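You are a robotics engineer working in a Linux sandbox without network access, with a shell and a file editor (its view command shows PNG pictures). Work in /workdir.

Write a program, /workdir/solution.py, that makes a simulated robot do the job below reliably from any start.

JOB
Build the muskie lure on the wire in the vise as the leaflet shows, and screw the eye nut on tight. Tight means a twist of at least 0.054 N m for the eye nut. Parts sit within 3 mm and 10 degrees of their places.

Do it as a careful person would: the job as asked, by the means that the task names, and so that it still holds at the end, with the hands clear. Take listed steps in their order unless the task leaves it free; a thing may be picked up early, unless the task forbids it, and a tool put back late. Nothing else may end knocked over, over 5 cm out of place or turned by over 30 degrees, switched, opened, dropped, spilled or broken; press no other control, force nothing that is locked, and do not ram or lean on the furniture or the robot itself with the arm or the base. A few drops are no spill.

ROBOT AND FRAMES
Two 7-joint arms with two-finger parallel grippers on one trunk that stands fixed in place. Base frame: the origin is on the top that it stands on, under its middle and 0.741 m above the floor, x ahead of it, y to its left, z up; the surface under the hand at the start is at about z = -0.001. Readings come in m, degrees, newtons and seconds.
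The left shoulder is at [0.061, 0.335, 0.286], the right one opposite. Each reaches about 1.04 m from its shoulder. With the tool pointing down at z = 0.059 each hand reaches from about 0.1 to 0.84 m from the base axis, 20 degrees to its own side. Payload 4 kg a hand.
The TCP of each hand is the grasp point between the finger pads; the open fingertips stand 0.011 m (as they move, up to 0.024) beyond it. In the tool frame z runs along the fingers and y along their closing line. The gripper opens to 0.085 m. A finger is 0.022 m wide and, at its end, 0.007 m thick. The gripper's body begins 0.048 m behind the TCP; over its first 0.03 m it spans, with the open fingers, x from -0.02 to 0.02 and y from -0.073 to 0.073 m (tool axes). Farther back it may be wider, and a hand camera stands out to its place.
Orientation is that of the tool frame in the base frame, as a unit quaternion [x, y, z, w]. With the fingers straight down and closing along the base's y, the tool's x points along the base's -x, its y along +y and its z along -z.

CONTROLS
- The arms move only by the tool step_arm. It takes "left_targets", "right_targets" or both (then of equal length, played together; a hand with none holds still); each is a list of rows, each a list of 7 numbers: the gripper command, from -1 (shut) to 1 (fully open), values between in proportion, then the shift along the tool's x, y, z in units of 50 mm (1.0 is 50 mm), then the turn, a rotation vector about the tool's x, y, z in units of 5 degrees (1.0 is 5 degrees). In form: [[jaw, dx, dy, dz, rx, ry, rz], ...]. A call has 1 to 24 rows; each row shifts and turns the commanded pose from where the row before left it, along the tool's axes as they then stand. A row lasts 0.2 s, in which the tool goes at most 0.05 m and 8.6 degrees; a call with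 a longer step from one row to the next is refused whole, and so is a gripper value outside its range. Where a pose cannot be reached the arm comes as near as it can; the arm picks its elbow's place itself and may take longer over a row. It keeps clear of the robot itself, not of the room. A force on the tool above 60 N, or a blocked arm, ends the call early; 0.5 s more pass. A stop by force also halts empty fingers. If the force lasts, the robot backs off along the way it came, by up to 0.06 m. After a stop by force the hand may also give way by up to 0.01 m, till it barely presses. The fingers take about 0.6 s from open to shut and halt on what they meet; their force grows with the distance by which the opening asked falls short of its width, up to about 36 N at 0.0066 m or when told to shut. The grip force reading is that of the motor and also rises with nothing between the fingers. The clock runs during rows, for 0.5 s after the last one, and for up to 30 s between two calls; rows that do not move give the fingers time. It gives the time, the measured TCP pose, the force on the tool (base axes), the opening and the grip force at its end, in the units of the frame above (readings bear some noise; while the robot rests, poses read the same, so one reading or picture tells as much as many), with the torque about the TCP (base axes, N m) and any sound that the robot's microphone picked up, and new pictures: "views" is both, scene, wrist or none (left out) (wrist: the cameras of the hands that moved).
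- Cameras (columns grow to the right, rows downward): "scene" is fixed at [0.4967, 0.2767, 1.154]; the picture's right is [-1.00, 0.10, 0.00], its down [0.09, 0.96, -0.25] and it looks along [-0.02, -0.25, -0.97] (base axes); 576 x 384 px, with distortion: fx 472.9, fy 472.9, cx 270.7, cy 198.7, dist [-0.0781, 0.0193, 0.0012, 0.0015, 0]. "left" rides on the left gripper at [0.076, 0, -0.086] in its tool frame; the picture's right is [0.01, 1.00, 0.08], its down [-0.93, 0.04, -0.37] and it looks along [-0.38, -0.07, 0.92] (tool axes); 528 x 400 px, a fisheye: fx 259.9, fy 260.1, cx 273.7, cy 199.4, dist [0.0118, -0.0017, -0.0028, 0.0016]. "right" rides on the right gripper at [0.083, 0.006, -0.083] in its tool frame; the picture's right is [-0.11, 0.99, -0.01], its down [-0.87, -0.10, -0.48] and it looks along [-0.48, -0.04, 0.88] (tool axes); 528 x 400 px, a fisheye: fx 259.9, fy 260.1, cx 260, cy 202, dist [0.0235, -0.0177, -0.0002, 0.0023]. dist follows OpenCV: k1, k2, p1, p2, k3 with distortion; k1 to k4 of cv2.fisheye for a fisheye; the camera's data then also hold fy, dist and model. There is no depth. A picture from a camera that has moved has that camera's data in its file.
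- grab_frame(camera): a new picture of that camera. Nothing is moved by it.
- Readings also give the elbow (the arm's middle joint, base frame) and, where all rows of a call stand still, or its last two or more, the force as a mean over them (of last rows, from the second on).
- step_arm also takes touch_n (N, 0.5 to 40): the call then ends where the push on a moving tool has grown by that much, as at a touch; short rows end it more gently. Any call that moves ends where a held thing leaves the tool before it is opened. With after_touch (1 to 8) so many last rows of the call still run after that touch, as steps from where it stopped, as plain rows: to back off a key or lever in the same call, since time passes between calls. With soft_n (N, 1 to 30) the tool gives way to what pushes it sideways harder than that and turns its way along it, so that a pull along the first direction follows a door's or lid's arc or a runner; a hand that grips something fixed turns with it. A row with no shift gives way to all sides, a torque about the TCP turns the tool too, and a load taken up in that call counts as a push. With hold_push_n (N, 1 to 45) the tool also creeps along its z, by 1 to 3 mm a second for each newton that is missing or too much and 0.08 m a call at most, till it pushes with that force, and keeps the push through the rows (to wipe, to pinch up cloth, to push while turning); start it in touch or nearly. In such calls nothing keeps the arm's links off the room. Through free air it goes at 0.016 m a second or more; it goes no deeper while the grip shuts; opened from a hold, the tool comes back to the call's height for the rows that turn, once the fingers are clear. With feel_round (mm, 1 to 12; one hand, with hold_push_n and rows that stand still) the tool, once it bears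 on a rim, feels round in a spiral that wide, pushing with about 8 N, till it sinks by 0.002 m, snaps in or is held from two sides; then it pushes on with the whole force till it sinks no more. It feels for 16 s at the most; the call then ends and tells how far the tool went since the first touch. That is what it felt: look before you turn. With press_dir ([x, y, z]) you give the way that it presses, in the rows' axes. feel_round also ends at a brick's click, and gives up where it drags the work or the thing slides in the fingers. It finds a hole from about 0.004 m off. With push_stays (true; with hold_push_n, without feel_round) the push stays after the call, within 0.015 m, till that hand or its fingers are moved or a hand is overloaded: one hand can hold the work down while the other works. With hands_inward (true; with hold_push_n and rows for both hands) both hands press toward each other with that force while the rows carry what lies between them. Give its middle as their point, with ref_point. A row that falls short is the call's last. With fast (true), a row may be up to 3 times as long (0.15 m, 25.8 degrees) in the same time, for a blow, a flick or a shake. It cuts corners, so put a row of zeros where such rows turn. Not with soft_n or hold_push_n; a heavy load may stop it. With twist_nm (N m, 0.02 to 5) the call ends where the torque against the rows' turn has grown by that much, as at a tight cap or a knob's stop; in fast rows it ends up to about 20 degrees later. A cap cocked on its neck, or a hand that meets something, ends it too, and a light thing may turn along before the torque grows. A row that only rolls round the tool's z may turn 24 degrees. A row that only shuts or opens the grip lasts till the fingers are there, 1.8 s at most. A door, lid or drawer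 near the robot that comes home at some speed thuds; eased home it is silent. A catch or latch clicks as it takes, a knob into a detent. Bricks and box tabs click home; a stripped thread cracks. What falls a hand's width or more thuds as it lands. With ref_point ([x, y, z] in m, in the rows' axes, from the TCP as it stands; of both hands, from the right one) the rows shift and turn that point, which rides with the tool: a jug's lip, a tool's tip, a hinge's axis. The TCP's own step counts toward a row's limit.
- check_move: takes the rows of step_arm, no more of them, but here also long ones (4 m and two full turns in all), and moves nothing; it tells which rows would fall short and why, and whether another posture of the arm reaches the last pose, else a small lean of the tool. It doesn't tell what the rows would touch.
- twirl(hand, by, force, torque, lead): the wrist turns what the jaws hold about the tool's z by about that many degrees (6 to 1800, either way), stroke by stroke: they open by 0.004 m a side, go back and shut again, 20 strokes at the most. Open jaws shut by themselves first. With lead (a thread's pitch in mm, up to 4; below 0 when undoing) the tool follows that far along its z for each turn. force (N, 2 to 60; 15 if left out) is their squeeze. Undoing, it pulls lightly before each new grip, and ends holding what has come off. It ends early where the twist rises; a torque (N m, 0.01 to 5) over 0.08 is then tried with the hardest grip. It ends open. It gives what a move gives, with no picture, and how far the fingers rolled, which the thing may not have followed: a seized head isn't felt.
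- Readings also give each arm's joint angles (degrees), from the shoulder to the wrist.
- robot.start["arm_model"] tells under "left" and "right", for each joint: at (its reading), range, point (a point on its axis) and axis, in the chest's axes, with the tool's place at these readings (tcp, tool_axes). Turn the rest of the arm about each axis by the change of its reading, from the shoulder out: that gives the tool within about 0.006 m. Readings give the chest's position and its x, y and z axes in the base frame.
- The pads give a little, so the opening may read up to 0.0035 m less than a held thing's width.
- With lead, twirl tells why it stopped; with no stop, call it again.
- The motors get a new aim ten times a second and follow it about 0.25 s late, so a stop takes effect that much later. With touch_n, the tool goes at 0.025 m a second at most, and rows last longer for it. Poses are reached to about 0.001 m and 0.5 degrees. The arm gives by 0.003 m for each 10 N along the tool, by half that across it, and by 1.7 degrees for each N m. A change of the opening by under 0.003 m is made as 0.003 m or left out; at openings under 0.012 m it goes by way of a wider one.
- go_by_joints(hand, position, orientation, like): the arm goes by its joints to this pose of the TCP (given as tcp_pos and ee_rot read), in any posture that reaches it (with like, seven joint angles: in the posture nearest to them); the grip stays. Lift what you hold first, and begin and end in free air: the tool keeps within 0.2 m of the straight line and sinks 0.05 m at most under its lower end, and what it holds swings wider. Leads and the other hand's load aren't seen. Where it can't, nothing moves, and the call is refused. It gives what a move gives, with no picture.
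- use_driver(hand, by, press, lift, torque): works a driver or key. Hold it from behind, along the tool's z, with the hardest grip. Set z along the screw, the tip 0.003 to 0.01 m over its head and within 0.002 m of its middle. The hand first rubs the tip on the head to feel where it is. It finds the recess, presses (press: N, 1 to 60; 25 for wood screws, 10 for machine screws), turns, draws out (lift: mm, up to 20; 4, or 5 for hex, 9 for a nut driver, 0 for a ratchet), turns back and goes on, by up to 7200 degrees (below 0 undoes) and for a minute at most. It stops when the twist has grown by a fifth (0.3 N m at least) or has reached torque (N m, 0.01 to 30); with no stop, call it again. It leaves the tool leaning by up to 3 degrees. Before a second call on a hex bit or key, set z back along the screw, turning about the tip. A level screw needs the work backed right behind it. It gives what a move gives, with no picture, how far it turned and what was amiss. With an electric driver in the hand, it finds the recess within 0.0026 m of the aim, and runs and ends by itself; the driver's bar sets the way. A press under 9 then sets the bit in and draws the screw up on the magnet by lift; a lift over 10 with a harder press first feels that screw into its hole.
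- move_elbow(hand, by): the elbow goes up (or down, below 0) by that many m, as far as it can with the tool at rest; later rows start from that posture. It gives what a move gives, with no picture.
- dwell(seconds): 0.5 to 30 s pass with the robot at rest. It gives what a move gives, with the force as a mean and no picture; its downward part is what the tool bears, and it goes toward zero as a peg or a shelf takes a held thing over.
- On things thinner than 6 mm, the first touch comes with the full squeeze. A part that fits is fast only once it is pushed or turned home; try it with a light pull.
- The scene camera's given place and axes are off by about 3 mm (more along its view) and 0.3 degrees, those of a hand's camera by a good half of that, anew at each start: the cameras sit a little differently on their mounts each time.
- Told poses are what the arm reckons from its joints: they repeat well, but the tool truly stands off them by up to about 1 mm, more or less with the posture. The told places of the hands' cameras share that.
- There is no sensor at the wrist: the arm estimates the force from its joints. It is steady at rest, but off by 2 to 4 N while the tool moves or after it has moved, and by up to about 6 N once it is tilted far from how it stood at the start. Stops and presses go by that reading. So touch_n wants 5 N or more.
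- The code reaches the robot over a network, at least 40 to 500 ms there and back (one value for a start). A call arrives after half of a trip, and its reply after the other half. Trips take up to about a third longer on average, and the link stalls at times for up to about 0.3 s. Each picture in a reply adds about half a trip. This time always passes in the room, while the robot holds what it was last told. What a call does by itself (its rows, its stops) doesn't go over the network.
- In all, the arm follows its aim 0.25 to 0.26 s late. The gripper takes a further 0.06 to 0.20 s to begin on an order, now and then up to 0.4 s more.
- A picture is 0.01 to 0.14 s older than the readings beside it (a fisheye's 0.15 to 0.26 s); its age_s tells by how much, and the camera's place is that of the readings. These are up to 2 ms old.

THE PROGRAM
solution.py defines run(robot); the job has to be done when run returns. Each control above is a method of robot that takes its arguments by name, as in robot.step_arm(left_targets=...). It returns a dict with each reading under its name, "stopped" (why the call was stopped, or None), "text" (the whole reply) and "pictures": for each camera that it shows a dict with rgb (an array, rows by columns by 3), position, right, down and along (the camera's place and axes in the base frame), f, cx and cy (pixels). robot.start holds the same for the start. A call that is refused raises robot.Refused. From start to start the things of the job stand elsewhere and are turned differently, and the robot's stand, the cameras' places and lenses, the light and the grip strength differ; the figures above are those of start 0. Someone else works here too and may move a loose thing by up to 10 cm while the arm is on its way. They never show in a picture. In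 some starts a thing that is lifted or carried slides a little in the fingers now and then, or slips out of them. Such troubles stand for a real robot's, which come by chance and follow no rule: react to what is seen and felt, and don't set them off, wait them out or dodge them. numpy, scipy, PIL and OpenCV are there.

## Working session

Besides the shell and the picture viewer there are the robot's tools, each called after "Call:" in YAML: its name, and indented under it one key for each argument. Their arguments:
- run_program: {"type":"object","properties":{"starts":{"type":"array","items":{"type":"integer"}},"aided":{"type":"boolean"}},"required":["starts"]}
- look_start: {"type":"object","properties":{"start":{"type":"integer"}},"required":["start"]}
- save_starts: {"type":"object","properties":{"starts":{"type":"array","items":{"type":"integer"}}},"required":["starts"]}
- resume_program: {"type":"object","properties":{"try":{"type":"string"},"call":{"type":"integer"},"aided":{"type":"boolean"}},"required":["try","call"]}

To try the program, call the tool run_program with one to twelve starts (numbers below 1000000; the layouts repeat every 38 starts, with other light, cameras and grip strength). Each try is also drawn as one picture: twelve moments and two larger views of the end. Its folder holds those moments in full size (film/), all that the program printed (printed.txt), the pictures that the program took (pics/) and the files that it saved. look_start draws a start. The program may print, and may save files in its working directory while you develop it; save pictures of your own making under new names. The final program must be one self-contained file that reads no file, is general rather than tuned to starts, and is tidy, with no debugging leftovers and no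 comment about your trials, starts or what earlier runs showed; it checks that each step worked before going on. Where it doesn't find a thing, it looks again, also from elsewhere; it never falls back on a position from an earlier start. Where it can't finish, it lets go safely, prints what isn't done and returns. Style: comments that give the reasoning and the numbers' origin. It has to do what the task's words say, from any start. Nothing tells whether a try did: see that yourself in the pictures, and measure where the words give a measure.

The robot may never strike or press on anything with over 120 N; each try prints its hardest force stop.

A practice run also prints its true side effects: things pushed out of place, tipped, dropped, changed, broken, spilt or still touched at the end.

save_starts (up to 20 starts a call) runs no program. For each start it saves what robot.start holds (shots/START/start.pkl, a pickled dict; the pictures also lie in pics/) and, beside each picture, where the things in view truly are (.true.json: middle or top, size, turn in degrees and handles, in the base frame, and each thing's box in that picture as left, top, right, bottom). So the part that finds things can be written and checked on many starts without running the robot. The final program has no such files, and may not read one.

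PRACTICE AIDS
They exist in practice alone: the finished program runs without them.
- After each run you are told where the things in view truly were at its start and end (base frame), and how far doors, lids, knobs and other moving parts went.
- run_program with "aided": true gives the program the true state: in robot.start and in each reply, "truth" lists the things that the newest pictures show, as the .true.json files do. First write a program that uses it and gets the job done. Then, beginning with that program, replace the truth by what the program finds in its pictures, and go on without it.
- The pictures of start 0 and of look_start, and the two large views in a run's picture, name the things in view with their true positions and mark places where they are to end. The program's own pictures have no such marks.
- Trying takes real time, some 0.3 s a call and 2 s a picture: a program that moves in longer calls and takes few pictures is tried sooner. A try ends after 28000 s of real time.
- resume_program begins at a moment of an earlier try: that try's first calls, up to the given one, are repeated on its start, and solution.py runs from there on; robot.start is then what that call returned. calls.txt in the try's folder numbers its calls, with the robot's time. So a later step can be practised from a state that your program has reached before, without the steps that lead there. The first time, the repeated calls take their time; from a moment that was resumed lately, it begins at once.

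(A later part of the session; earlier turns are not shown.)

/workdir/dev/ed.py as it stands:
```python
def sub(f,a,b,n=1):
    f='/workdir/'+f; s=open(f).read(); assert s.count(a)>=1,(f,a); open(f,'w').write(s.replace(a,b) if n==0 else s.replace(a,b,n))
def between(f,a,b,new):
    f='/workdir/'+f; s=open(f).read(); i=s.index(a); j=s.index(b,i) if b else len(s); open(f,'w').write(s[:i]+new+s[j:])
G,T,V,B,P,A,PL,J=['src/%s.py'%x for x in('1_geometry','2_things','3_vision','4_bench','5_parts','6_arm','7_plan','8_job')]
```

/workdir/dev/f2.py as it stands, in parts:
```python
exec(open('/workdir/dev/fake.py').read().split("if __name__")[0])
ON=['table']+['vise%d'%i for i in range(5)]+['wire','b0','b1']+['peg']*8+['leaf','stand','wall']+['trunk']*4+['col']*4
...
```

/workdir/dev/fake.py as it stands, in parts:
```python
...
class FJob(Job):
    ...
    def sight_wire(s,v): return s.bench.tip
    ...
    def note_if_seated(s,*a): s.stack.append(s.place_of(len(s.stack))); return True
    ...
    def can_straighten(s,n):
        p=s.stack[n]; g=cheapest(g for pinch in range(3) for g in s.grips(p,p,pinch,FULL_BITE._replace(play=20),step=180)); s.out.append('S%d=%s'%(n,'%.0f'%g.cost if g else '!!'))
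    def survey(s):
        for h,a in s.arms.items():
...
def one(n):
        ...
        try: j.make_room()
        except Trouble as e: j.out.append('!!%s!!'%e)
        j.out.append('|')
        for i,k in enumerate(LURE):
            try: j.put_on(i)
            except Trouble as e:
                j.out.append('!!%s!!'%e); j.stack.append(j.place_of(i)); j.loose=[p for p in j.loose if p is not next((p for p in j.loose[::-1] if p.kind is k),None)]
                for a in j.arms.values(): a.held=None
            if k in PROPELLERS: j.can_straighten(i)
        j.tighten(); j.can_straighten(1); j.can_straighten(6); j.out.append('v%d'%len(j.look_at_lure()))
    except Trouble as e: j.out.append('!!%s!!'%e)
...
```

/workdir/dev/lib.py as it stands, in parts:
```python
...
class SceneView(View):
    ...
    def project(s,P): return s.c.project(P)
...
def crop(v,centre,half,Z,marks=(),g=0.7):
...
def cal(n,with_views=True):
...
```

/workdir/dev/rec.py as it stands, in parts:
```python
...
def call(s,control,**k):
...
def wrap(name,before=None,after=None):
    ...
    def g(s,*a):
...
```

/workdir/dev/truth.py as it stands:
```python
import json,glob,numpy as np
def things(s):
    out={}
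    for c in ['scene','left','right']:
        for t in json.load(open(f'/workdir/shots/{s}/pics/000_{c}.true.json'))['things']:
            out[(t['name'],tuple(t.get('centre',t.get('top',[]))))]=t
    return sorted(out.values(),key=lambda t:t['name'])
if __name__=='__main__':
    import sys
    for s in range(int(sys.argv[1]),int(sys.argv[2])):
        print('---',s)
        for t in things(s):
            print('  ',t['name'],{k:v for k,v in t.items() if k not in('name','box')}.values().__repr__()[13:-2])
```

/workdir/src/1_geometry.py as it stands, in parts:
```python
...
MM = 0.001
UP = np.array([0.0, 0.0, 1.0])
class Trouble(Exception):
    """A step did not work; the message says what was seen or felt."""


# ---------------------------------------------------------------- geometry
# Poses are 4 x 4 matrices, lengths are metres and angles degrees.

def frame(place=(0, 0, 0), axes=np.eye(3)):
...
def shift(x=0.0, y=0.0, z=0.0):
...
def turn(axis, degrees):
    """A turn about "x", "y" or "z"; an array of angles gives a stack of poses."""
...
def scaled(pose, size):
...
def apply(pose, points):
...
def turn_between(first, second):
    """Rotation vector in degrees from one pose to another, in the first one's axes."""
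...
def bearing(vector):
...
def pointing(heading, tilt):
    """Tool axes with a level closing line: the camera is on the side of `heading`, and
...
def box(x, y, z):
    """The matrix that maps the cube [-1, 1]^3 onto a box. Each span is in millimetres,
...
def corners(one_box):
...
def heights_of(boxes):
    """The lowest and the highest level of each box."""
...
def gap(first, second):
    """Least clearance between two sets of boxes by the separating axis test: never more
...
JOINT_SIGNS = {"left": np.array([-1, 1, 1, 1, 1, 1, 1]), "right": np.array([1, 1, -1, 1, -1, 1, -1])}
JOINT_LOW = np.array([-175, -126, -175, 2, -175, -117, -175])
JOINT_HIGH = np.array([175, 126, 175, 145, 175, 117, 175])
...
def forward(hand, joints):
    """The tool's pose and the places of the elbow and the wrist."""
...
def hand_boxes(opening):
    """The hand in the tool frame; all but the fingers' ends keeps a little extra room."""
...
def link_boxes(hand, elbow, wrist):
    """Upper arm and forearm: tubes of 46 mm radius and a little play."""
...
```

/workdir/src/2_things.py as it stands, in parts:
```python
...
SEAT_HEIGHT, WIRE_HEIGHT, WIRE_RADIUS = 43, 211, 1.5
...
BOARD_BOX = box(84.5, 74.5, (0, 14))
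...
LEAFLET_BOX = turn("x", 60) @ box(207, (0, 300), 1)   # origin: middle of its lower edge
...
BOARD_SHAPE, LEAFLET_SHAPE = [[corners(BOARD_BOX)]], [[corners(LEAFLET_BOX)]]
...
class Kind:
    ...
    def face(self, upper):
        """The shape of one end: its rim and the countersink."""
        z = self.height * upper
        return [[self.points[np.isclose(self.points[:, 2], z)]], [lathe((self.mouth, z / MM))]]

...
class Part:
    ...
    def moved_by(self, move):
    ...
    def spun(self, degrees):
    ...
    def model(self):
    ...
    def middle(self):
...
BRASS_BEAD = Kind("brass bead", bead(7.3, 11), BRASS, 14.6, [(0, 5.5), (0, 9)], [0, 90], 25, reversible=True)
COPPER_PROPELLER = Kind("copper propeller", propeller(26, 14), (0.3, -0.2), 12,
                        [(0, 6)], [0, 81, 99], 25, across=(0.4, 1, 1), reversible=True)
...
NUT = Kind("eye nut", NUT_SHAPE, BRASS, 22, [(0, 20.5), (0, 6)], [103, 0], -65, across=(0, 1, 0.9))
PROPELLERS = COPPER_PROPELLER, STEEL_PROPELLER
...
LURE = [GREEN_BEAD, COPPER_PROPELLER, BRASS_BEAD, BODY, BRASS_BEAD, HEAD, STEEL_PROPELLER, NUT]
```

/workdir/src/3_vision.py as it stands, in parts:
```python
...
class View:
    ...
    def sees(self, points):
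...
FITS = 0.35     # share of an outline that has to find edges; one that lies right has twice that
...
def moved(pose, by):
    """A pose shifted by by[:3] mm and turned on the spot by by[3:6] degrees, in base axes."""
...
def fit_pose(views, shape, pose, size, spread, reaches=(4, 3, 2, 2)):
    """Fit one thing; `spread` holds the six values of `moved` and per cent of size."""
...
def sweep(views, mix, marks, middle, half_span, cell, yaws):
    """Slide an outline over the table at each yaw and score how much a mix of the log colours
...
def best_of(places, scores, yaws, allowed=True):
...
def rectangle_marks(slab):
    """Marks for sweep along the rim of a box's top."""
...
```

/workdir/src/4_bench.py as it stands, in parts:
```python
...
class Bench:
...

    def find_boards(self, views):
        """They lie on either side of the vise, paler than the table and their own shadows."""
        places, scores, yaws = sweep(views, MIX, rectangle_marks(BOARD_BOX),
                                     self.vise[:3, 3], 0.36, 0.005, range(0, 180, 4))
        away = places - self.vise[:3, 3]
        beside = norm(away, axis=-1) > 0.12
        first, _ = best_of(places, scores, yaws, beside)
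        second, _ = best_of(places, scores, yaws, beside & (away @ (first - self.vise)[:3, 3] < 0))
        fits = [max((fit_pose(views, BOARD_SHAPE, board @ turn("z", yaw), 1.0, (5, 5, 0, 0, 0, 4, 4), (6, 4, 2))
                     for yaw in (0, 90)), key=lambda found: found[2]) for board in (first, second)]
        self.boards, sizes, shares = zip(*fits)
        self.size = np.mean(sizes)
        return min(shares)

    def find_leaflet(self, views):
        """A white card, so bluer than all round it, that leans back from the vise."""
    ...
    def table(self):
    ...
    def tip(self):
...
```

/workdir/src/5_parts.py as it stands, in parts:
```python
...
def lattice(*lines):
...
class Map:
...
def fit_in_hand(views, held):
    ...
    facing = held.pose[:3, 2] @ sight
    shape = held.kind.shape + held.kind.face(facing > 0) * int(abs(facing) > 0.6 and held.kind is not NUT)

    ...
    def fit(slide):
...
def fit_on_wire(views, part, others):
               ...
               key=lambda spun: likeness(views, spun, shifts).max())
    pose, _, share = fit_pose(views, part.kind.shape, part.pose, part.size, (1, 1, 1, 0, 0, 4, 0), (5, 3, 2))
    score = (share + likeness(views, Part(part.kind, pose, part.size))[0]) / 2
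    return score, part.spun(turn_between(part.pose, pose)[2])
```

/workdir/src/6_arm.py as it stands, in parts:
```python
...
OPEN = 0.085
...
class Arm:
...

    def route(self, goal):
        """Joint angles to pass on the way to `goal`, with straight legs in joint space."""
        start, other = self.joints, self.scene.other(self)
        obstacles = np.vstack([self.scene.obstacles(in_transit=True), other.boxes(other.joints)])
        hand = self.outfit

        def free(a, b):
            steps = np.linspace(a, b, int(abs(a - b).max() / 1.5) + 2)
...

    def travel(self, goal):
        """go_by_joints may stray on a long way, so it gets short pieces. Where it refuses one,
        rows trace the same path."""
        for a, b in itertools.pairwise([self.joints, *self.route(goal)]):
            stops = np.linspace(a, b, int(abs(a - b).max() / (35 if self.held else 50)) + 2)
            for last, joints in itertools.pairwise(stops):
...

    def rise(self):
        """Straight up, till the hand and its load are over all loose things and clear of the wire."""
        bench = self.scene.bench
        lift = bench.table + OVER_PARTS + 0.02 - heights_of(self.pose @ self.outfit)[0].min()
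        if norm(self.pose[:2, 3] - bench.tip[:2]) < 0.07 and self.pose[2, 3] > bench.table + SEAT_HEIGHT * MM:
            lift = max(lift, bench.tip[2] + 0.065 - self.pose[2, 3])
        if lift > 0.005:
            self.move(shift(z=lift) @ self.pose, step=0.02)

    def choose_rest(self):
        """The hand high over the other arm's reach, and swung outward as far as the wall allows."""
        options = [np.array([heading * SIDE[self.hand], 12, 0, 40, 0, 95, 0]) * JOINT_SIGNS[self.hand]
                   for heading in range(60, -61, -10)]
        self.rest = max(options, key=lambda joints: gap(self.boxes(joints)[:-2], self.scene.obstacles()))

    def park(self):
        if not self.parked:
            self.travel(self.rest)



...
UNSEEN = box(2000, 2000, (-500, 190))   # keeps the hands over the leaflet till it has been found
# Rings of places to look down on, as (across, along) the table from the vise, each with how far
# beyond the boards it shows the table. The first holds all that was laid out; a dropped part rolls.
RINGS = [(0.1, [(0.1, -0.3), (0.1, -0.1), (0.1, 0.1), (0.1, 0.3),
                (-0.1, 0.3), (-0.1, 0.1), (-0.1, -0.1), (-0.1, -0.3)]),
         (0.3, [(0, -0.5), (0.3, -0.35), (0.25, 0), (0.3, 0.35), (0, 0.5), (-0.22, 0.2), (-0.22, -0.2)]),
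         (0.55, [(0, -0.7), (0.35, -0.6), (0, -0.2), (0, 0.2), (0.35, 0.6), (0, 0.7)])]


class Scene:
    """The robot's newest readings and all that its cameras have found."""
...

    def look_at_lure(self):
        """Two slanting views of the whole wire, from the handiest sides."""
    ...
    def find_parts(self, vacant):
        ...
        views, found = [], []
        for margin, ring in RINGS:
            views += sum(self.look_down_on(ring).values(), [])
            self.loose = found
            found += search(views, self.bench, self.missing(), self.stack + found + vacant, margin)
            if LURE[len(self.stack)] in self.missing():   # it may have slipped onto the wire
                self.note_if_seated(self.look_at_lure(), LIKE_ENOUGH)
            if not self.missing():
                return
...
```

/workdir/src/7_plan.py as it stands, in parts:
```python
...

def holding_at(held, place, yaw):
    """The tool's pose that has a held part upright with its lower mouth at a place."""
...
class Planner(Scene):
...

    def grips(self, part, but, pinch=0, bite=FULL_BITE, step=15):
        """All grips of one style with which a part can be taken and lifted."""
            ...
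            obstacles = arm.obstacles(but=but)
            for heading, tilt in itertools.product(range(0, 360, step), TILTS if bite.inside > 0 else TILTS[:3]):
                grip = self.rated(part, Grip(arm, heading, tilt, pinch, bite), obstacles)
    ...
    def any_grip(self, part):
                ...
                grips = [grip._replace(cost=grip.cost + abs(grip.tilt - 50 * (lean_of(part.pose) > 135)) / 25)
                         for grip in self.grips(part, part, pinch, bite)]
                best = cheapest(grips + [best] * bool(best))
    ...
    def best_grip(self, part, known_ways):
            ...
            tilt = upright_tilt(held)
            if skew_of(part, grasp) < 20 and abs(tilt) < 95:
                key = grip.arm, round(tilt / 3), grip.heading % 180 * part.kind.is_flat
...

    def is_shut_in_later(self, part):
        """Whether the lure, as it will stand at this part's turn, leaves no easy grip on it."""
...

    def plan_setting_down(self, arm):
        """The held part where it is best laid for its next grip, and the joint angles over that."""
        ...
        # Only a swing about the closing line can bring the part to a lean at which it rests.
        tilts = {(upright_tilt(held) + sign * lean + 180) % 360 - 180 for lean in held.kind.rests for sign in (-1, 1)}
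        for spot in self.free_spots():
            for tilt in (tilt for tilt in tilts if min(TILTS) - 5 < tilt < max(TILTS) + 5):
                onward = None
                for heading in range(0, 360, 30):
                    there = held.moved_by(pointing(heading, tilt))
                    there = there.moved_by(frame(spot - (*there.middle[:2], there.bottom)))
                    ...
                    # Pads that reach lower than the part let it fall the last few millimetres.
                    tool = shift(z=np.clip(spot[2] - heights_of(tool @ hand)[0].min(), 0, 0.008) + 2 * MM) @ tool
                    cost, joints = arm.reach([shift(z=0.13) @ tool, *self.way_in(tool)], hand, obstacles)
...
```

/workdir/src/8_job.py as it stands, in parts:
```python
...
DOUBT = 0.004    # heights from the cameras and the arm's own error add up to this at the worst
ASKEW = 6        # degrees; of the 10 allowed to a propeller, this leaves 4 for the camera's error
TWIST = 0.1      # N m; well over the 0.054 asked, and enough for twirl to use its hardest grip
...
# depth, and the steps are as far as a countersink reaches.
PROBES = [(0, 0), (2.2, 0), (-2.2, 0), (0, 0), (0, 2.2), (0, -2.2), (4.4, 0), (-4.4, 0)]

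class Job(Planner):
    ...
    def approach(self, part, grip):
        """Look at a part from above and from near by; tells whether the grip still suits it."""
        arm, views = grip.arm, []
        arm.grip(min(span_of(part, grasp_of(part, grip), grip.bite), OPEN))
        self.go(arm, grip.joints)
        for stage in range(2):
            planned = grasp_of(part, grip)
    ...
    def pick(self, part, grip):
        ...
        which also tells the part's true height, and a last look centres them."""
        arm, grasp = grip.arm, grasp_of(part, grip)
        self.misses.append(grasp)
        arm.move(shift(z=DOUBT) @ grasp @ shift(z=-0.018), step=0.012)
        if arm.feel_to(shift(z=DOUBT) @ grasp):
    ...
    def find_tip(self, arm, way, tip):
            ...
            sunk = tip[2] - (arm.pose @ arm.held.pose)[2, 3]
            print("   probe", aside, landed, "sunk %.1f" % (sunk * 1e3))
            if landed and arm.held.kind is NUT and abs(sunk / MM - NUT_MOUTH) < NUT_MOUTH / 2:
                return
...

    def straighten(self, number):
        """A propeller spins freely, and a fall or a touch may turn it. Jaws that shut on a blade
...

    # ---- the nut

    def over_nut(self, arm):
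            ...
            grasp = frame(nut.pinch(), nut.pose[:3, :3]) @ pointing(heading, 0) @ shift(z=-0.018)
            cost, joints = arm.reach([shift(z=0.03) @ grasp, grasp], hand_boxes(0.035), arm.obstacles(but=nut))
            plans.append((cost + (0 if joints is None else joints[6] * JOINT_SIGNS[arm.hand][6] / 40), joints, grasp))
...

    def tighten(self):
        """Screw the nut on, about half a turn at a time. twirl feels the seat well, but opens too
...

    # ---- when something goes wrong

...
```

```bash
cd /workdir/dev && python - <<'E'
from ed import *
between(B,"    def find_boards","    def find_leaflet",'''    def find_boards(self, views):
        """One lies at each end of the vise, paler than its own shadow or yellower than the table."""
        fits = {1: [], -1: []}
        for mix, size in itertools.product([(1, 1, 0), (0, 2.5, -1.5)], (0.96, 1.04)):
            places, scores, yaws = sweep(views, mix, rectangle_marks(scaled(BOARD_BOX, size)),
                                         self.vise[:3, 3], 0.36, 0.005, range(0, 180, 4))
            for end in fits:
                rough, _ = best_of(places, scores, yaws, end * apply(inv(self.vise), places)[..., 0] > 0.1)
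                fits[end] += [fit_pose(views, BOARD_SHAPE, rough @ turn("z", yaw), size, (5, 5, 0, 0, 0, 4, 4), (6, 4, 2))
                              for yaw in (0, 90)]
        self.boards, sizes, shares = zip(*(max(each, key=lambda fit: fit[2]) for each in fits.values()))
        self.size = np.mean(sizes)
        return min(shares)

''')
sub(P,'''    pose, _, share = fit_pose(views, part.kind.shape, part.pose, part.size, (1, 1, 1, 0, 0, 4, 0), (5, 3, 2))
    score = (share + likeness(views, Part(part.kind, pose, part.size))[0]) / 2
''','''    pose, _, share = fit_pose(views, part.kind.shape + part.kind.face(upper=True), part.pose, part.size,
                              (1, 1, 1, 0, 0, 4, 0), (5, 3, 2))
    score = (2 * share + likeness(views, Part(part.kind, pose, part.size))[0]) / 3
''')
sub(P,"int(abs(facing) > 0.6 and held.kind is not NUT)","int(abs(facing) > 0.6)")
sub(T,'''        """The shape of one end: its rim and the countersink."""
        z = self.height * upper
''','''        """The shape of a flat end: its rim and the countersink."""
        if self is NUT:
            return []
        z = self.height * upper
''')
between(A,"        def free(a, b):","    def travel",'''        def clearances(joints):
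            tool, elbow, wrist = forward(self.hand, joints)
            return gap(tool @ hand, obstacles), gap(link_boxes(self.hand, elbow, wrist), obstacles[1:])

        def free(a, b, room):
            steps = np.linspace(a, b, int(abs(a - b).max() / 1.5) + 2)
            for joints in (*steps[4::8], *steps):
                from_end = min(abs(joints - start).max(), abs(joints - goal).max())
                share = min(from_end / 40, 1)   # the hand needs less room while it leaves or nears an end
                if (clearances(joints) < slack * (1 - share, 1) + (share * room, 0)).any():
                    return False
            return True

        slack = np.minimum(clearances(start), 0) - 2 * MM   # the boxes are generous, so they may overlap now
        if free(start, goal, 0.02):
            return [goal]
        # Try detours that raise the upper arm and the forearm: short ones, wilder ones, then tighter ones.
        random = self.scene.random
        for room, wild in itertools.product((0.02, 0.005), (5, 15, 30, 50)):
            shares = np.sort(random.random((150, 2, 1)) ** [[2], [0.5]], axis=1)
            vias = start + shares * (goal - start) + wild * random.normal(size=(150, 2, 7)) * (1, .3, .3, .5, 1, 1, 1)
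            vias -= random.random((150, 1, 7)) * (0, 20, 0, 35, 0, 0, 0)
            routes = [[start, *pair, goal] for pair in np.clip(vias, JOINT_LOW + 8, JOINT_HIGH - 8)]
            for route in sorted(routes, key=lambda legs: norm(np.diff(legs, axis=0), axis=1).sum()):
                if all(free(a, b, room) for a, b in itertools.pairwise(route)):
                    return route[1:]
        raise Trouble(f"the {self.hand} arm finds no free way")

''')
between(A,"    def rise(self):","    def choose_rest",'''    def rise(self):
        """Up, till the hand and its load are over all loose things and clear of the wire. A hand
        that reaches under something backs out first."""
        bench, pose = self.scene.bench, self.pose
        lift = bench.table + OVER_PARTS + 0.02 - heights_of(pose @ self.outfit)[0].min()
        if norm(pose[:2, 3] - bench.tip[:2]) < 0.07 and pose[2, 3] > bench.table + SEAT_HEIGHT * MM:
            lift = max(lift, bench.tip[2] + 0.065 - pose[2, 3])
        if lift < 0.005:
            return

        def clearance(start):
            return min(gap(shift(z=z) @ start @ self.outfit, self.scene.obstacles()) for z in np.arange(lift, 0, -0.01))

        backed = pose @ shift(z=-0.04)
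        if clearance(pose) < min(clearance(backed), 0) - 2 * MM:
            self.move(backed, step=0.015)
            return self.rise()
        self.move(shift(z=lift) @ pose, step=0.02)

''')
between(A,"# Rings of places","class Scene",'''# Rings of places to look down on, as (across, along) the table from the vise, each with how far
# beyond the boards it shows the table. The first holds all that was laid out; a dropped part rolls.
RINGS = [(0.1, [(0.1, -0.3), (0.1, -0.1), (0.1, 0.1), (0.1, 0.3),
                (-0.1, 0.3), (-0.1, 0.1), (-0.1, -0.1), (-0.1, -0.3)]),
         (0.3, [(0, -0.5), (0.3, -0.35), (0.25, 0), (0.3, 0.35), (0, 0.5), (-0.22, 0.2), (-0.22, -0.2)]),
         (0.55, [(0, -0.7), (0.35, -0.6), (0, -0.2), (0, 0.2), (0.35, 0.6), (0, 0.7)])]


''')
between(A,"    def look_at_lure","    def survey",'''    def look_at_lure(self, number):
        """Two slanting views of a part's place on the wire, from the handiest sides."""
        target = self.place_of(number).middle
        eyes = [self.bench.tip + apply(turn("z", heading), (0.19, 0, 0.09)) for heading in range(0, 360, 45)]
        options = sorted(itertools.product(self.arms.values(), eyes),
                         key=lambda option: option[0].viewpoint(option[1], target)[0] + 10 * option[0].parked)
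        return [view for arm, eye in options[:2] for view in self.look_from(arm, eye, target)]

''')
sub(A,'''        for margin, ring in RINGS:
''','''        for (margin, ring), enough in zip(RINGS, (0.6, 0.45, 0.3)):
''')
sub(A,'''            if LURE[len(self.stack)] in self.missing():   # it may have slipped onto the wire
                self.note_if_seated(self.look_at_lure(), LIKE_ENOUGH)
''','''            # The next one may have slipped onto the wire: the likelier, the more table is without it.
            if LURE[len(self.stack)] in self.missing():
                self.note_if_seated(self.look_at_lure(len(self.stack)), enough)
''')
sub(PL,'''    def grips(self, part, but, pinch=0, bite=FULL_BITE, step=15):''','''    def grips(self, part, but, pinch=0, bite=FULL_BITE, step=15, tilts=TILTS):''')
sub(PL,"range(0, 360, step), TILTS if bite.inside > 0 else TILTS[:3]):","range(0, 360, step), tilts):")
sub(PL,'''self.grips(part, part, pinch, bite)]''','''self.grips(part, part, pinch, bite, tilts=TILTS if bite.inside > 0 else TILTS[:3])]''')
sub(PL,"if skew_of(part, grasp) < 20 and abs(tilt) < 95:","if skew_of(part, grasp) < 20 and abs(tilt) < 95 and not is_held_by_ends(held):")
sub(PL,'''def holding_at''','''def is_held_by_ends(held):
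    return abs(held.pose[1, 2]) > 0.5


def holding_at''')
between(PL,"    def is_shut_in_later","    def plan_setting_down",'''    def blade_grip(self, propeller, goal):
        """A grip whose jaws pass a blade of a propeller on the wire and stand in line with `goal`,
        and the stand-in for that blade on which it is reckoned; or None, None. Only the pads' upper
        corner takes it, two thirds of the way out, which keeps them off the parts above."""
        bite = Bite(-5, 4, (span_of(propeller, goal.pose) - span_of(goal, goal.pose)) / MM + FULL_BITE.play, 0)
        blades = [goal.moved_by(frame(end * goal.kind.length / 3 * goal.model[:3, 0])) for end in (1, -1)]
        return min(((grip, blade) for blade in blades for grip in self.grips(blade, propeller, bite=bite, step=180)),
                   key=lambda plan: plan[0].cost + plan[0].arm.parked, default=(None, None))

    def is_shut_in_later(self, part):
        """Whether the lure, as it will stand at this part's turn, overhangs it or leaves no easy grip."""
        lure = [self.place_of(number) for number in range(LURE.index(part.kind))]
        if not lure or norm(part.middle[:2] - self.bench.tip[:2]) > 0.1:
            return False
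        column = np.array([shift(z=z) @ part.hull for z in np.arange(0, 0.25, 0.01)])
        if gap(column, np.array([other.hull for other in lure])) < 3 * MM:
            return True
        stack, self.stack = self.stack, lure
        easy = any(grip.cost < AWKWARD / 2 for grip in self.grips(part, part))
        self.stack = stack
        return not easy

    def free_spots(self):
        """Places with a hand's room round them, the handiest for both arms first. The table ends
        0.23 m before the vise and 0.75 m beside it, and tins stand in its back corner."""
        obstacles, chosen = self.obstacles()[1:], []
        spots = apply(self.bench.middle, lattice(np.arange(-0.15, 0.3, 0.02), np.arange(-0.5, 0.5, 0.02), [0]))
        for spot in sorted(spots.reshape(-1, 3), key=lambda spot: norm(spot[:2] - (0.42, 0))):
            if (len(chosen) < 5 and all(norm(spot - other) > 0.12 for other in chosen)
                    and gap(frame(spot) @ box(20, 20, (0, 200))[None], obstacles) > 0.045):
                chosen.append(spot)
        return chosen

''')
sub(PL,'''        tilts = {(upright_tilt(held) + sign * lean + 180) % 360 - 180 for lean in held.kind.rests for sign in (-1, 1)}
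        for spot in self.free_spots():
            for tilt in (tilt for tilt in tilts if min(TILTS) - 5 < tilt < max(TILTS) + 5):
''','''        leans = held.kind.rests[:1 if held.kind in PROPELLERS else 2]
        tilts = {(upright_tilt(held) + sign * lean + 180) % 360 - 180 for lean in leans for sign in (-1, 1)}
        swings = [turn("y", tilt) for tilt in tilts if min(TILTS) - 5 < tilt < max(TILTS) + 5]
        if is_held_by_ends(held):   # then the hand leans sideways, and the part tips the rest of the way
            swings = turn("x", [55, -55])
        for spot in self.free_spots():
            for swing in swings:
''')
sub(PL,"held.moved_by(pointing(heading, tilt))","held.moved_by(pointing(heading, 0) @ swing)")
sub(PL,"[0].min(), 0, 0.008) + 2 * MM)","[0].min(), 0, 0.015) + 2 * MM)")
between(J,"    def straighten","    # ---- the nut",'''    def askew(self, number):
        return (turn_between(self.bench.vise, self.stack[number].pose)[2] + 90) % 180 - 90

    def straighten(self, number):
        """A propeller spins freely, and a fall or a touch may turn it. Jaws that close to a blade's
        breadth turn it into line with themselves, by up to 30 degrees at a time. What one squeeze
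        leaves over is made up for in the next."""
        aim = self.askew(number)
        for _ in range(ATTEMPTS):
            propeller, askew = self.stack[number], self.askew(number)
            if abs(askew) < ASKEW:
                return
            aim = np.clip(aim - askew, askew - 30, askew + 30)
            grip, blade = self.blade_grip(propeller, propeller.spun(aim - askew))
            if grip is None:
                return
            arm, expected = grip.arm, self.bench.tip
            arm.grip(span_of(blade, blade.pose, grip.bite))
            self.go(arm, grip.joints)
            arm.move(self.way_in(grasp_of(blade, grip))[1])
            over, near, grasp = self.way_in(frame(self.sight_wire([arm.look()]) - expected) @ grasp_of(blade, grip))
            if not arm.feel_to(grasp):
                arm.grip(span_of(blade, blade.pose, grip.bite._replace(play=1)))
                arm.let_go()
            arm.move(near, step=0.015)
            self.stack[number] = fit_on_wire([arm.look()], propeller, self.stack)[1]
            arm.move(over)
            arm.rise()

''')
between(J,"    def tighten","    # ---- when something",'''    def stroke(self, arm):
        """Turn the nut by about half a turn; gives the degrees and whether it met its stop. twirl
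        feels that well, but opens too little to go back round the eye, so the hand goes back over it."""
        nut, grasp = self.stack[-1], self.over_nut(arm)[2]
        arm.move(shift(z=0.004) @ grasp, step=0.01)
        arm.move(grasp)
        by = float(np.clip(130 - arm.joints[6] * JOINT_SIGNS[arm.hand][6], 60, 240))
        reply = self.call("twirl", hand=arm.hand, by=by, force=15, torque=TWIST, lead=PITCH)
        rolled, stopped = reply["fingers rolled"], reply["stopped"] or ""
        if "nothing" in stopped:   # the eye is only 4 mm thick, so the jaws' own reading has the last word
            arm.grip(0)
            if arm.opening < 2 * MM:
                self.stack.pop()
                raise Trouble("the eye nut has come off the wire")
        nut.pose = nut.spun(turn_between(arm.pose, grasp)[2]).pose
        nut.pose[2, 3] = max(nut.pose[2, 3] - PITCH * MM * rolled / 360, self.bench.tip[2] - 6 * MM)
        arm.grip(EYE_SPAN)
        arm.move(shift(z=0.03) @ arm.pose)
        return rolled, "torque asked for" in stopped

    def tighten(self):
        """Screw the nut on. A stop counts once a fresh grip meets it again at once."""
        self.put_on(LURE.index(NUT))
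        arm = min(self.arms.values(), key=lambda arm: self.over_nut(arm)[0] + 5 * arm.parked)
        arm.grip(EYE_SPAN)
        stopped = False
        for stroke in range(30):   # twice what the 6 turns of thread take
            _, joints, _ = self.over_nut(arm)
            if joints is None:
                raise Trouble("no arm reaches the eye nut from above")
            self.go(arm, joints)
            if stroke == 0:
                self.sight_wire([arm.look()])
            was_stopped, (rolled, stopped) = stopped, self.stroke(arm)
            if was_stopped and stopped and rolled < 45:
                return
        raise Trouble("the eye nut does not come tight")

    def inspect(self, number):
        """Look at a propeller of the finished lure, and turn it back if it has been brushed."""
        views = self.look_at_lure(number)
        self.sight_wire(views)
        score, propeller = fit_on_wire(views, self.stack[number], self.stack)
        if score < FITS:
            raise Trouble(f"the {propeller.kind.name} does not show in its place on the wire")
        self.stack[number] = propeller
        self.straighten(number)
        if abs(self.askew(number)) > 2 * ASKEW:
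            raise Trouble(f"the {propeller.kind.name} does not stand along the vise")

''')
sub(J,"hand_boxes(0.035)","hand_boxes(EYE_SPAN)")
sub(J,"ASKEW = 6        # degrees; of the 10 allowed to a propeller, this leaves 4 for the camera's error","ASKEW = 5        # degrees, half of what a propeller is allowed\nEYE_SPAN = 0.035   # the jaws pass the nut's 22 mm eye however it is turned")
sub(J,'''            print("   probe", aside, landed, "sunk %.1f" % (sunk * 1e3))\n''','')
sub(J,"PROBES = [(0, 0), (2.2, 0), (-2.2, 0), (0, 0), (0, 2.2)","PROBES = [(0, 0), (0, 0), (2.2, 0), (-2.2, 0), (0, 2.2)")
sub('dev/fake.py',"g=cheapest(g for pinch in range(3) for g in s.grips(p,p,pinch,FULL_BITE._replace(play=20),step=180)); s.out.append('S%d=%s'%(n,'%.0f'%g.cost if g else '!!'))","g=s.blade_grip(p.spun(20),p)[0]; s.out.append('S%s'%('%d'%g.tilt if g else '!!'))")
sub('dev/fake.py',"len(j.look_at_lure())","(len(j.look_at_lure(1))+len(j.look_at_lure(6)))")
E
cat >> rec.py <<'E'
def _aimed(s,tip,arm,views):
    k=(tip[2]-(arm.pose@arm.held.pose)[2,3])*1e3
    if k>-8: print('   sunk %.1f'%k)
wrap('take_aim',None,_aimed)
wrap('blade_grip',None,lambda s,r,p,g:print('   askew %.0f'%s.askew(s.stack.index(p)),r[0] and r[0].tilt))
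E
timeout 550 python fake.py 0 4 13 6 11 15 17 19 20 23 26 32 35 | cut -c1-330
```

```text
0 red:L60[p0 11 3](7)> | gre:R60(4) cop:R53(4) S!! bra:R44(4) spo:R0(3)f50 bra:R25(2) red:R25(3) ste:L25(3) S!! eye:R44k15(9) S!! S!! v4 T613 cpu25 
4 cop:L35k60(18)> red:L-12(2)> | gre:R60(4) cop:R-44(7) S!! bra:L44(5) spo:L0(3) bra:L12(3) red:R25(2) ste:L12(3) S!! eye:L60(4) S!! S!! !!the left arm finds no free way!! T663 cpu50 
13 | gre:R60(4) cop:L-44k30(13)> cop:L44(7) S!! bra:L53(3) spo:R-44(3) bra:L25(2) red:L-44(7) ste:L25(2) S!! eye:R25(9) S!! S!! v4 T643 cpu30 
6 | gre:R-44(5) !!no arm can take the copper propeller!! S!! bra:L44(4) spo:R12(3)f50 bra:L44(5) red:R44(5) ste:L12(3) S!! eye:R25(6) S!! S!! v4 T519 cpu18 
11 cop:L60(6)> eye:R53[p1 11 11](6)> !!no arm can take the brass bead!! | gre:L44(4)f50 cop:L60(5) S!! bra:R53(4) spo:R44(3) !!no arm can take the brass bead!! red:L35(3) ste:L25(2) S!! eye:R12(4) S!! S!! v4 T623 cpu38 
15 | gre:R44(6)f50 cop:L53k45[p0 2.5 2.5](22)> cop:L44(5) S!! bra:L60(4) spo:R-44(3) bra:L25(2) red:L35(2) ste:L25(2) S!! eye:L12(1)> eye:R35(4) S!! S!! v4 T662 cpu39 
17 eye:R0k15[p0 3.5 11](9)> | gre:L0[p0 3.5 11](4)> gre:L60(4) cop:R0(0)> cop:L53(4) S!! bra:R60(4) spo:L-12(3)f50 bra:R35(3) red:R25(3) ste:R-25k45(10)> ste:L25(2) S!! eye:R35(4) S!! S!! v4 T799 cpu79 [('hit', 'right', ['stroke'], -5, 15, 'trunk')]
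19 eye:L-12k30[p1 -2.5 2.5](18)> | gre:R-44(5) cop:L-25(2)> cop:R44(9)f50 S!! bra:L44(4) spo:R0(3)f50 bra:R25(2) red:L0(2) ste:R0(4) S!! eye:R35k6(5) S!! S!! v4 T729 cpu52 
20 | gre:L53[p1 2.5 2.5](10)> gre:L60(4) cop:L-44(7) S!! bra:R35(5) spo:R44(4) bra:R25(2) red:L35(3) ste:R12(2) S!! eye:R25(4) S!! S!! !!the right arm finds no free way!! T604 cpu65 
23 eye:R-12k15[p1 -2.5 2.5](14)> | gre:L35(6)f50 cop:L44(5) S!! bra:R44(3) spo:L0(3) bra:R25(2) red:R25(1) ste:R25(2) S!! eye:R35(5) S!! S!! v4 T625 cpu31 
26 | gre:L44(4)f50 cop:L44(10) S!! bra:L44(4) spo:L44(3) bra:R53(11)> bra:L25(2) red:R12(2) ste:R25(3) S!! eye:R35(5) S!! S!! v4 T637 cpu45 
```

```bash
cd /workdir/dev && python - <<'E'
from ed import *
sub('dev/fake.py',"g=s.blade_grip(p.spun(20),p)[0];","s.stack[n]=p.spun(20); g=s.blade_grip(s.stack[n],p)[0]; s.stack[n]=p;")
sub('dev/fake.py',"    except Trouble as e: j.out.append('!!%s!!'%e)\n    return","""    except Trouble as e:
        j.out.append('!!%s!!'%e); tb=e.__traceback__; names=[]
        while tb.tb_next: tb=tb.tb_next; names.append(tb.tb_frame.f_code.co_name)
        L=tb.tb_frame.f_locals
        if 'clearances' in L: j.out.append(str((names,L['start'].round(),L['goal'].round(),L['clearances'](L['start']),L['clearances'](L['goal']))))
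    return""")
E
timeout 550 python fake.py 4 20 | cut -c1-700
```

```text
4 cop:L35k60(18)> red:L-12(2)> | gre:R60(4) cop:R-44(7) S-44 bra:L44(5) spo:L0(3) bra:L12(3) red:R25(2) ste:L12(3) S0 eye:L60(4) S-44 S0 !!the left arm finds no free way!! (['look_at_lure', 'look_from', 'go', 'travel', 'route'], array([ 73.,  18.,   0., 103.,  11.,  47., 140.]), array([146.,  83.,  79.,  85.,  -4.,  61., -93.]), (np.float64(0.03967341249780067), np.float64(0.03915511349864381)), (np.float64(0.029500532960338402), np.float64(0.0435151263399261))) T663 cpu53 
20 | gre:L53[p1 2.5 2.5](10)> gre:L60(4) cop:L-44(7) S53 bra:R35(5) spo:R44(4) bra:R25(2) red:L35(3) ste:R12(2) S0 eye:R25(4) S-44 S0 !!the right arm finds no free way!! (['look_at_lure', 'look_from', 'go', 'travel', 'route'], array([ 14.,  51.,   0.,  97., -69.,  85., 150.]), array([ 149.,   70.,   65.,   96.,   17.,   58., -111.]), (np.float64(0.05), np.float64(0.03354308454552968)), (np.float64(0.05), np.float64(0.03316400741799291))) T604 cpu61 
```

```bash
cd /workdir/dev && python - <<'E'
from ed import *
sub(A,'''    def route(self, goal):
        """Joint angles to pass on the way to `goal`, with straight legs in joint space."""
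        start, other = self.joints, self.scene.other(self)
''','''    def route(self, start, goal):
        """Joint angles from `start` to `goal` with straight legs in joint space between them, or None."""
        other = self.scene.other(self)
''')
sub(A,"            return [goal]\n","            return [start, goal]\n")
sub(A,'''                    return route[1:]
        raise Trouble(f"the {self.hand} arm finds no free way")
''','''                    return route
        return None
''')
sub(A,'''        for a, b in itertools.pairwise([self.joints, *self.route(goal)]):
''','''        route = self.route(self.joints, goal)
        if route is None and self.rest is not None:   # from high up, most places are easy to get to
            legs = self.route(self.joints, self.rest), self.route(self.rest, goal)
            route = all(legs) and legs[0] + legs[1][1:]
        if not route:
            raise NoWay(f"the {self.hand} arm finds no free way")
        for a, b in itertools.pairwise(route):
''')
sub(G,'''    """A step did not work; the message says what was seen or felt."""
''','''    """A step did not work; the message says what was seen or felt."""


class NoWay(Trouble):
    """An arm can't get to a place, and has not moved."""
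''')
sub(A,'''        self.go(arm, joints)
        return [arm.look()]
''','''        try:
            self.go(arm, joints)
        except NoWay:
            return []
        return [arm.look()]
''')
sub(A,'''+ 10 * option[0].parked)
        return [view for arm, eye in options[:2] for view in self.look_from(arm, eye, target)]
''','''+ 2 * option[0].parked)
        return list(itertools.islice((view for arm, eye in options for view in self.look_from(arm, eye, target)), 2))
''')
sub(J,'''        arm, grasp = grip.arm, grasp_of(part, grip)
        self.misses.append(grasp)
''','''        arm, grasp = grip.arm, grasp_of(part, grip)
''')
sub(J,'''        arm, views = grip.arm, []
        arm.grip(min(span_of(part, grasp_of(part, grip), grip.bite), OPEN))
''','''        arm, views = grip.arm, []
        self.misses.append(grasp_of(part, grip))   # till the part is lifted
        arm.grip(span_of(part, grasp_of(part, grip), grip.bite))
''')
E
cat f3.py; cat > s16.py <<'E'
exec(open("/workdir/dev/lib.py").read())
ims=[]
for n,k in ((6,COPPER_PROPELLER),(11,BRASS_BEAD)):
    b,V,P,d=cal(n); p=min((p for p in P if p.kind is k),key=lambda p:norm(p.middle-b.vise[:3,3]))
    print(n,'size',d['s'],'part',p.middle,'yaw %.0f'%bearing(p.pose[:3,0]),'vise',b.vise[:3,3],'%.0f'%bearing(b.vise[:3,0]),'in vise',apply(inv(b.vise),p.middle)*1e3,'leaflet corners',corners(b.leaflet@LEAFLET_BOX)[::2].round(2).tolist())
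    W=sorted([v for v in V if v.sees(p.middle[None])[0]],key=lambda v:norm(v.eye-p.middle))
    ims+=[crop(v,v.project(p.middle),50,4.5) for v in W[:3]]
cv2.imwrite('/workdir/view/a.png',np.vstack([np.hstack(ims[:3]),np.hstack(ims[3:])]))
E
python s16.py
```

```text
from fake import *
r=Fake(6); j=FJob(r); j.n=6; j.out=[]; r.job=j; j.survey(); p=[p for p in j.loose if p.kind is COPPER_PROPELLER][0]; a=j.arms['right']
for pinch in range(3):
  for h in range(0,360,15):
    for t in (44,53,56,60,65,70):
        g=Grip(a,h,t,pinch,FULL_BITE); G=grasp_of(p,g); O=np.array([postures(a.hand,T) for T in [*j.way_in(G),shift(z=.12)@G]]); room=joint_room(O).min(0); k=room.argmax()
        if room[k]>2 and pinch==1:
            OB=a.obstacles(but=p); H=np.vstack([shift(z=.0015)@G@hand_boxes(span_of(p,G)),link_boxes(a.hand,*forward(a.hand,O[2,k])[1:])]); print(h,t,[(i,ON[k] if k<len(ON) else k,round(gap(H[i:i+1],OB[k:k+1])*1e3)) for i in range(len(H)) for k in range(len(OB)) if gap(H[i:i+1],OB[k:k+1])<.0005])
r=Fake(11); j=FJob(r); j.n=11; j.out=[]; r.job=j; j.survey(); p=[p for p in j.loose if p.kind is BRASS_BEAD][0]; j.loose=[p]; print(bearing(j.bench.vise[:3,0]),j.bench.size); out=[]
for a in j.arms.values():
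  O=a.obstacles(but=p)
  for pinch,b,h,t in itertools.product((0,1),SMALL_BITES[2:],range(0,360,15),TILTS):
        g=Grip(a,h,t,pinch,b); G=shift(z=.0015)@grasp_of(p,g)
        if joint_room(postures(a.hand,G)).max()<2: continue
        H=G@np.vstack([hand_boxes(span_of(p,G,b)),finger_boxes(p.width)[:2]]); x=gap(H,O)
        if x>-.008: out.append((round(x*1e3,1),a.hand,pinch,b[:2],h,t,[(i,ON[k]) for i in range(len(H)) for k in range(12) if gap(H[i:i+1],O[k:k+1])<.0005],joint_room(np.array([postures(a.hand,T) for T in [*j.way_in(G),shift(z=.12)@G]])).max(1).round()))
for o in sorted(out,key=lambda o:-o[0])[:8]: print(o)
6 size 1.0360638938042552 part [ 0.999 -0.07  -0.001] yaw -110 vise [ 0.6237  0.014  -0.0102] 171 in vise [-384.0235   21.1022    9.2024] leaflet corners [[0.63, -0.27, -0.01], [0.59, -0.42, 0.24], [0.24, -0.15, -0.01], [0.2, -0.3, 0.24]]
11 size 0.996088033814312 part [0.693 0.115 0.008] yaw 92 vise [ 0.6696  0.1086 -0.0044] -3 in vise [23.0825  7.4488 12.3575] leaflet corners [[0.65, -0.25, -0.01], [0.6, -0.4, 0.26], [0.25, -0.11, -0.01], [0.2, -0.26, 0.26]]
```

View /workdir/view/a.png

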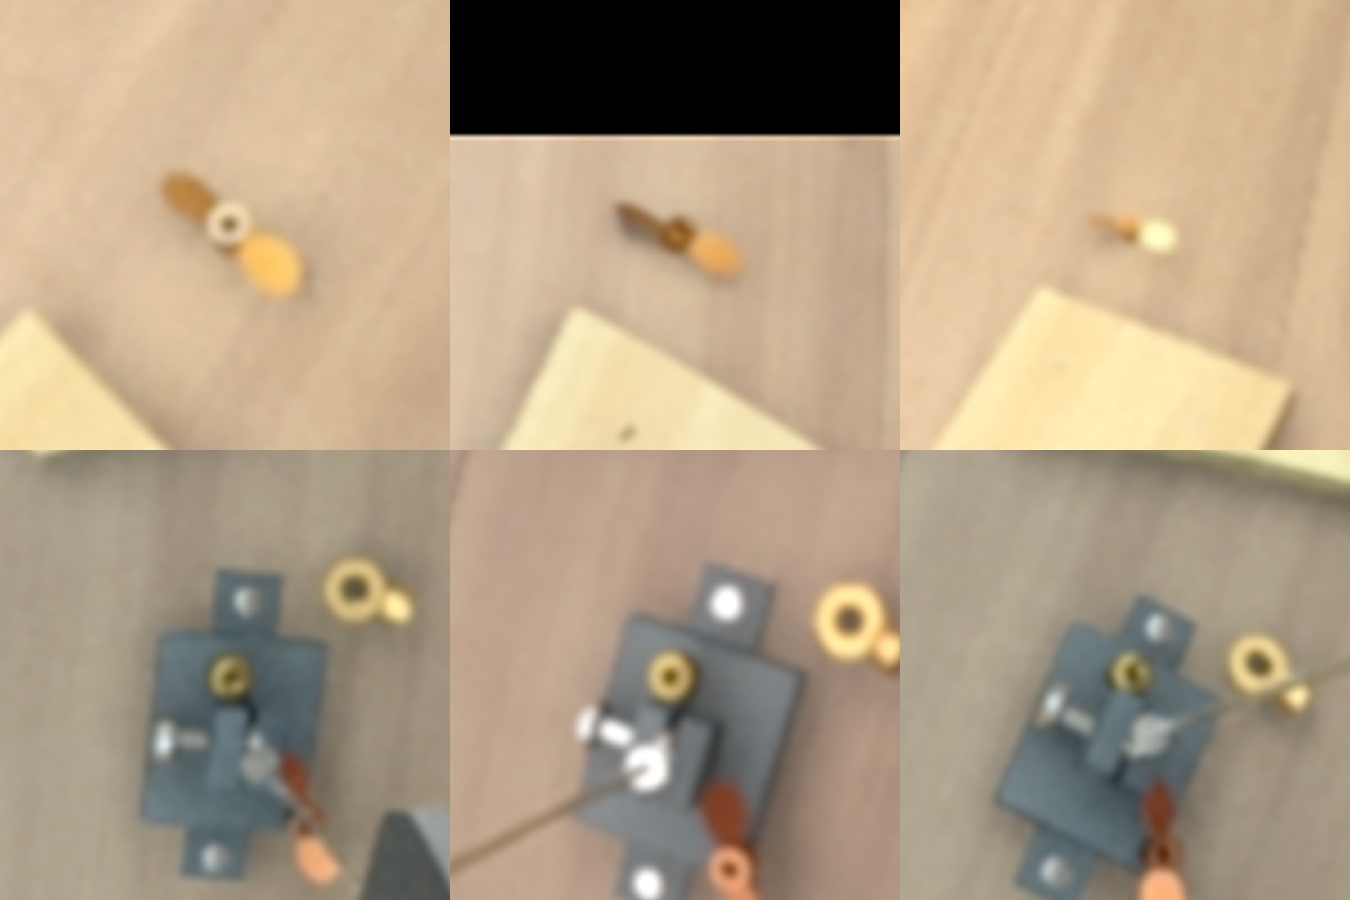

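```bash
cd /workdir/dev && grep -c NoWay ../src/6_arm.py; python - <<'E'
exec(open("/workdir/dev/lib.py").read())
out=[]
for n in range(38):
    b,_,_,d=cal(n,False); T=[t for s in range(200) if s%38==n and os.path.exists('/workdir/shots/%d'%s) for t in things(s) if t['name']=='peg board']+[t for t in d['truth'] if t['name']=='peg board']
    back=b.vise[:3,1]*np.sign(b.vise[:3,1]@b.leaflet[:3,1]); left=np.cross(UP,back)
    out.append('%d:%s'%(n,''.join(sorted({('L' if (t['centre']-b.vise[:3,3])@left>0 else 'R')+('tall' if t['size'][2]>.03 else '-') for t in T}))))
print(' '.join(out))
b,V,_,d=cal(6); print([t for t in things(6) if 'board' in t['name'] or 'leaf' in t['name']]); print([(x[:2,3],bearing(x[:3,0])) for x in b.boards]); b.find_boards(V[:8]); print([(x[:2,3],bearing(x[:3,0])) for x in b.boards]); print(corners(b.leaflet@LEAFLET_BOX).max(0))
E
```

```text
2
0:L-Rtall 1:L-Rtall 2:L-Rtall 3:L-Rtall 4:Rtall 5:L-Rtall 6:L-Rtall 7:L-Rtall 8:L-Rtall 9:L-Rtall 10:Rtall 11:Rtall 12:L-Rtall 13:L-Rtall 14:Rtall 15:Rtall 16:L-Rtall 17:L-Rtall 18:Rtall 19:LtallR- 20:L- 21:Rtall 22:L-Rtall 23:Rtall 24:L-Rtall 25:L-Rtall 26:L-Rtall 27:L-Rtall 28:Rtall 29:L-Rtall 30:Rtall 31:L-Rtall 32:L-Rtall 33:L-Rtall 34:L-Rtall 35:L-Rtall 36:L-Rtall 37:L-Rtall
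[{'name': 'lure leaflet', 'centre': [0.411, -0.302, 0.12], 'size': [0.403, 0.185, 0.255], 'yaw': 163.0, 'tilt': 0, 'foot_top_z': [-0.007, 0.248], 'box': [125, 32, 278, 275]}, {'name': 'peg board', 'centre': [0.408, 0.036, 0.015], 'size': [0.177, 0.156, 0.044], 'yaw': -173.0, 'tilt': 0, 'foot_top_z': [-0.007, 0.036], 'box': [320, 117, 397, 203]}]
[(array([0.406 , 0.0372]), np.float64(7.035977263390005)), (array([ 0.8402, -0.058 ]), np.float64(155.72267151868502))]
[(array([0.4059, 0.0374]), np.float64(7.035244332511308)), (array([ 0.8444, -0.0576]), np.float64(155.76020910261852))]
[ 0.6317 -0.1531  0.2436]
```

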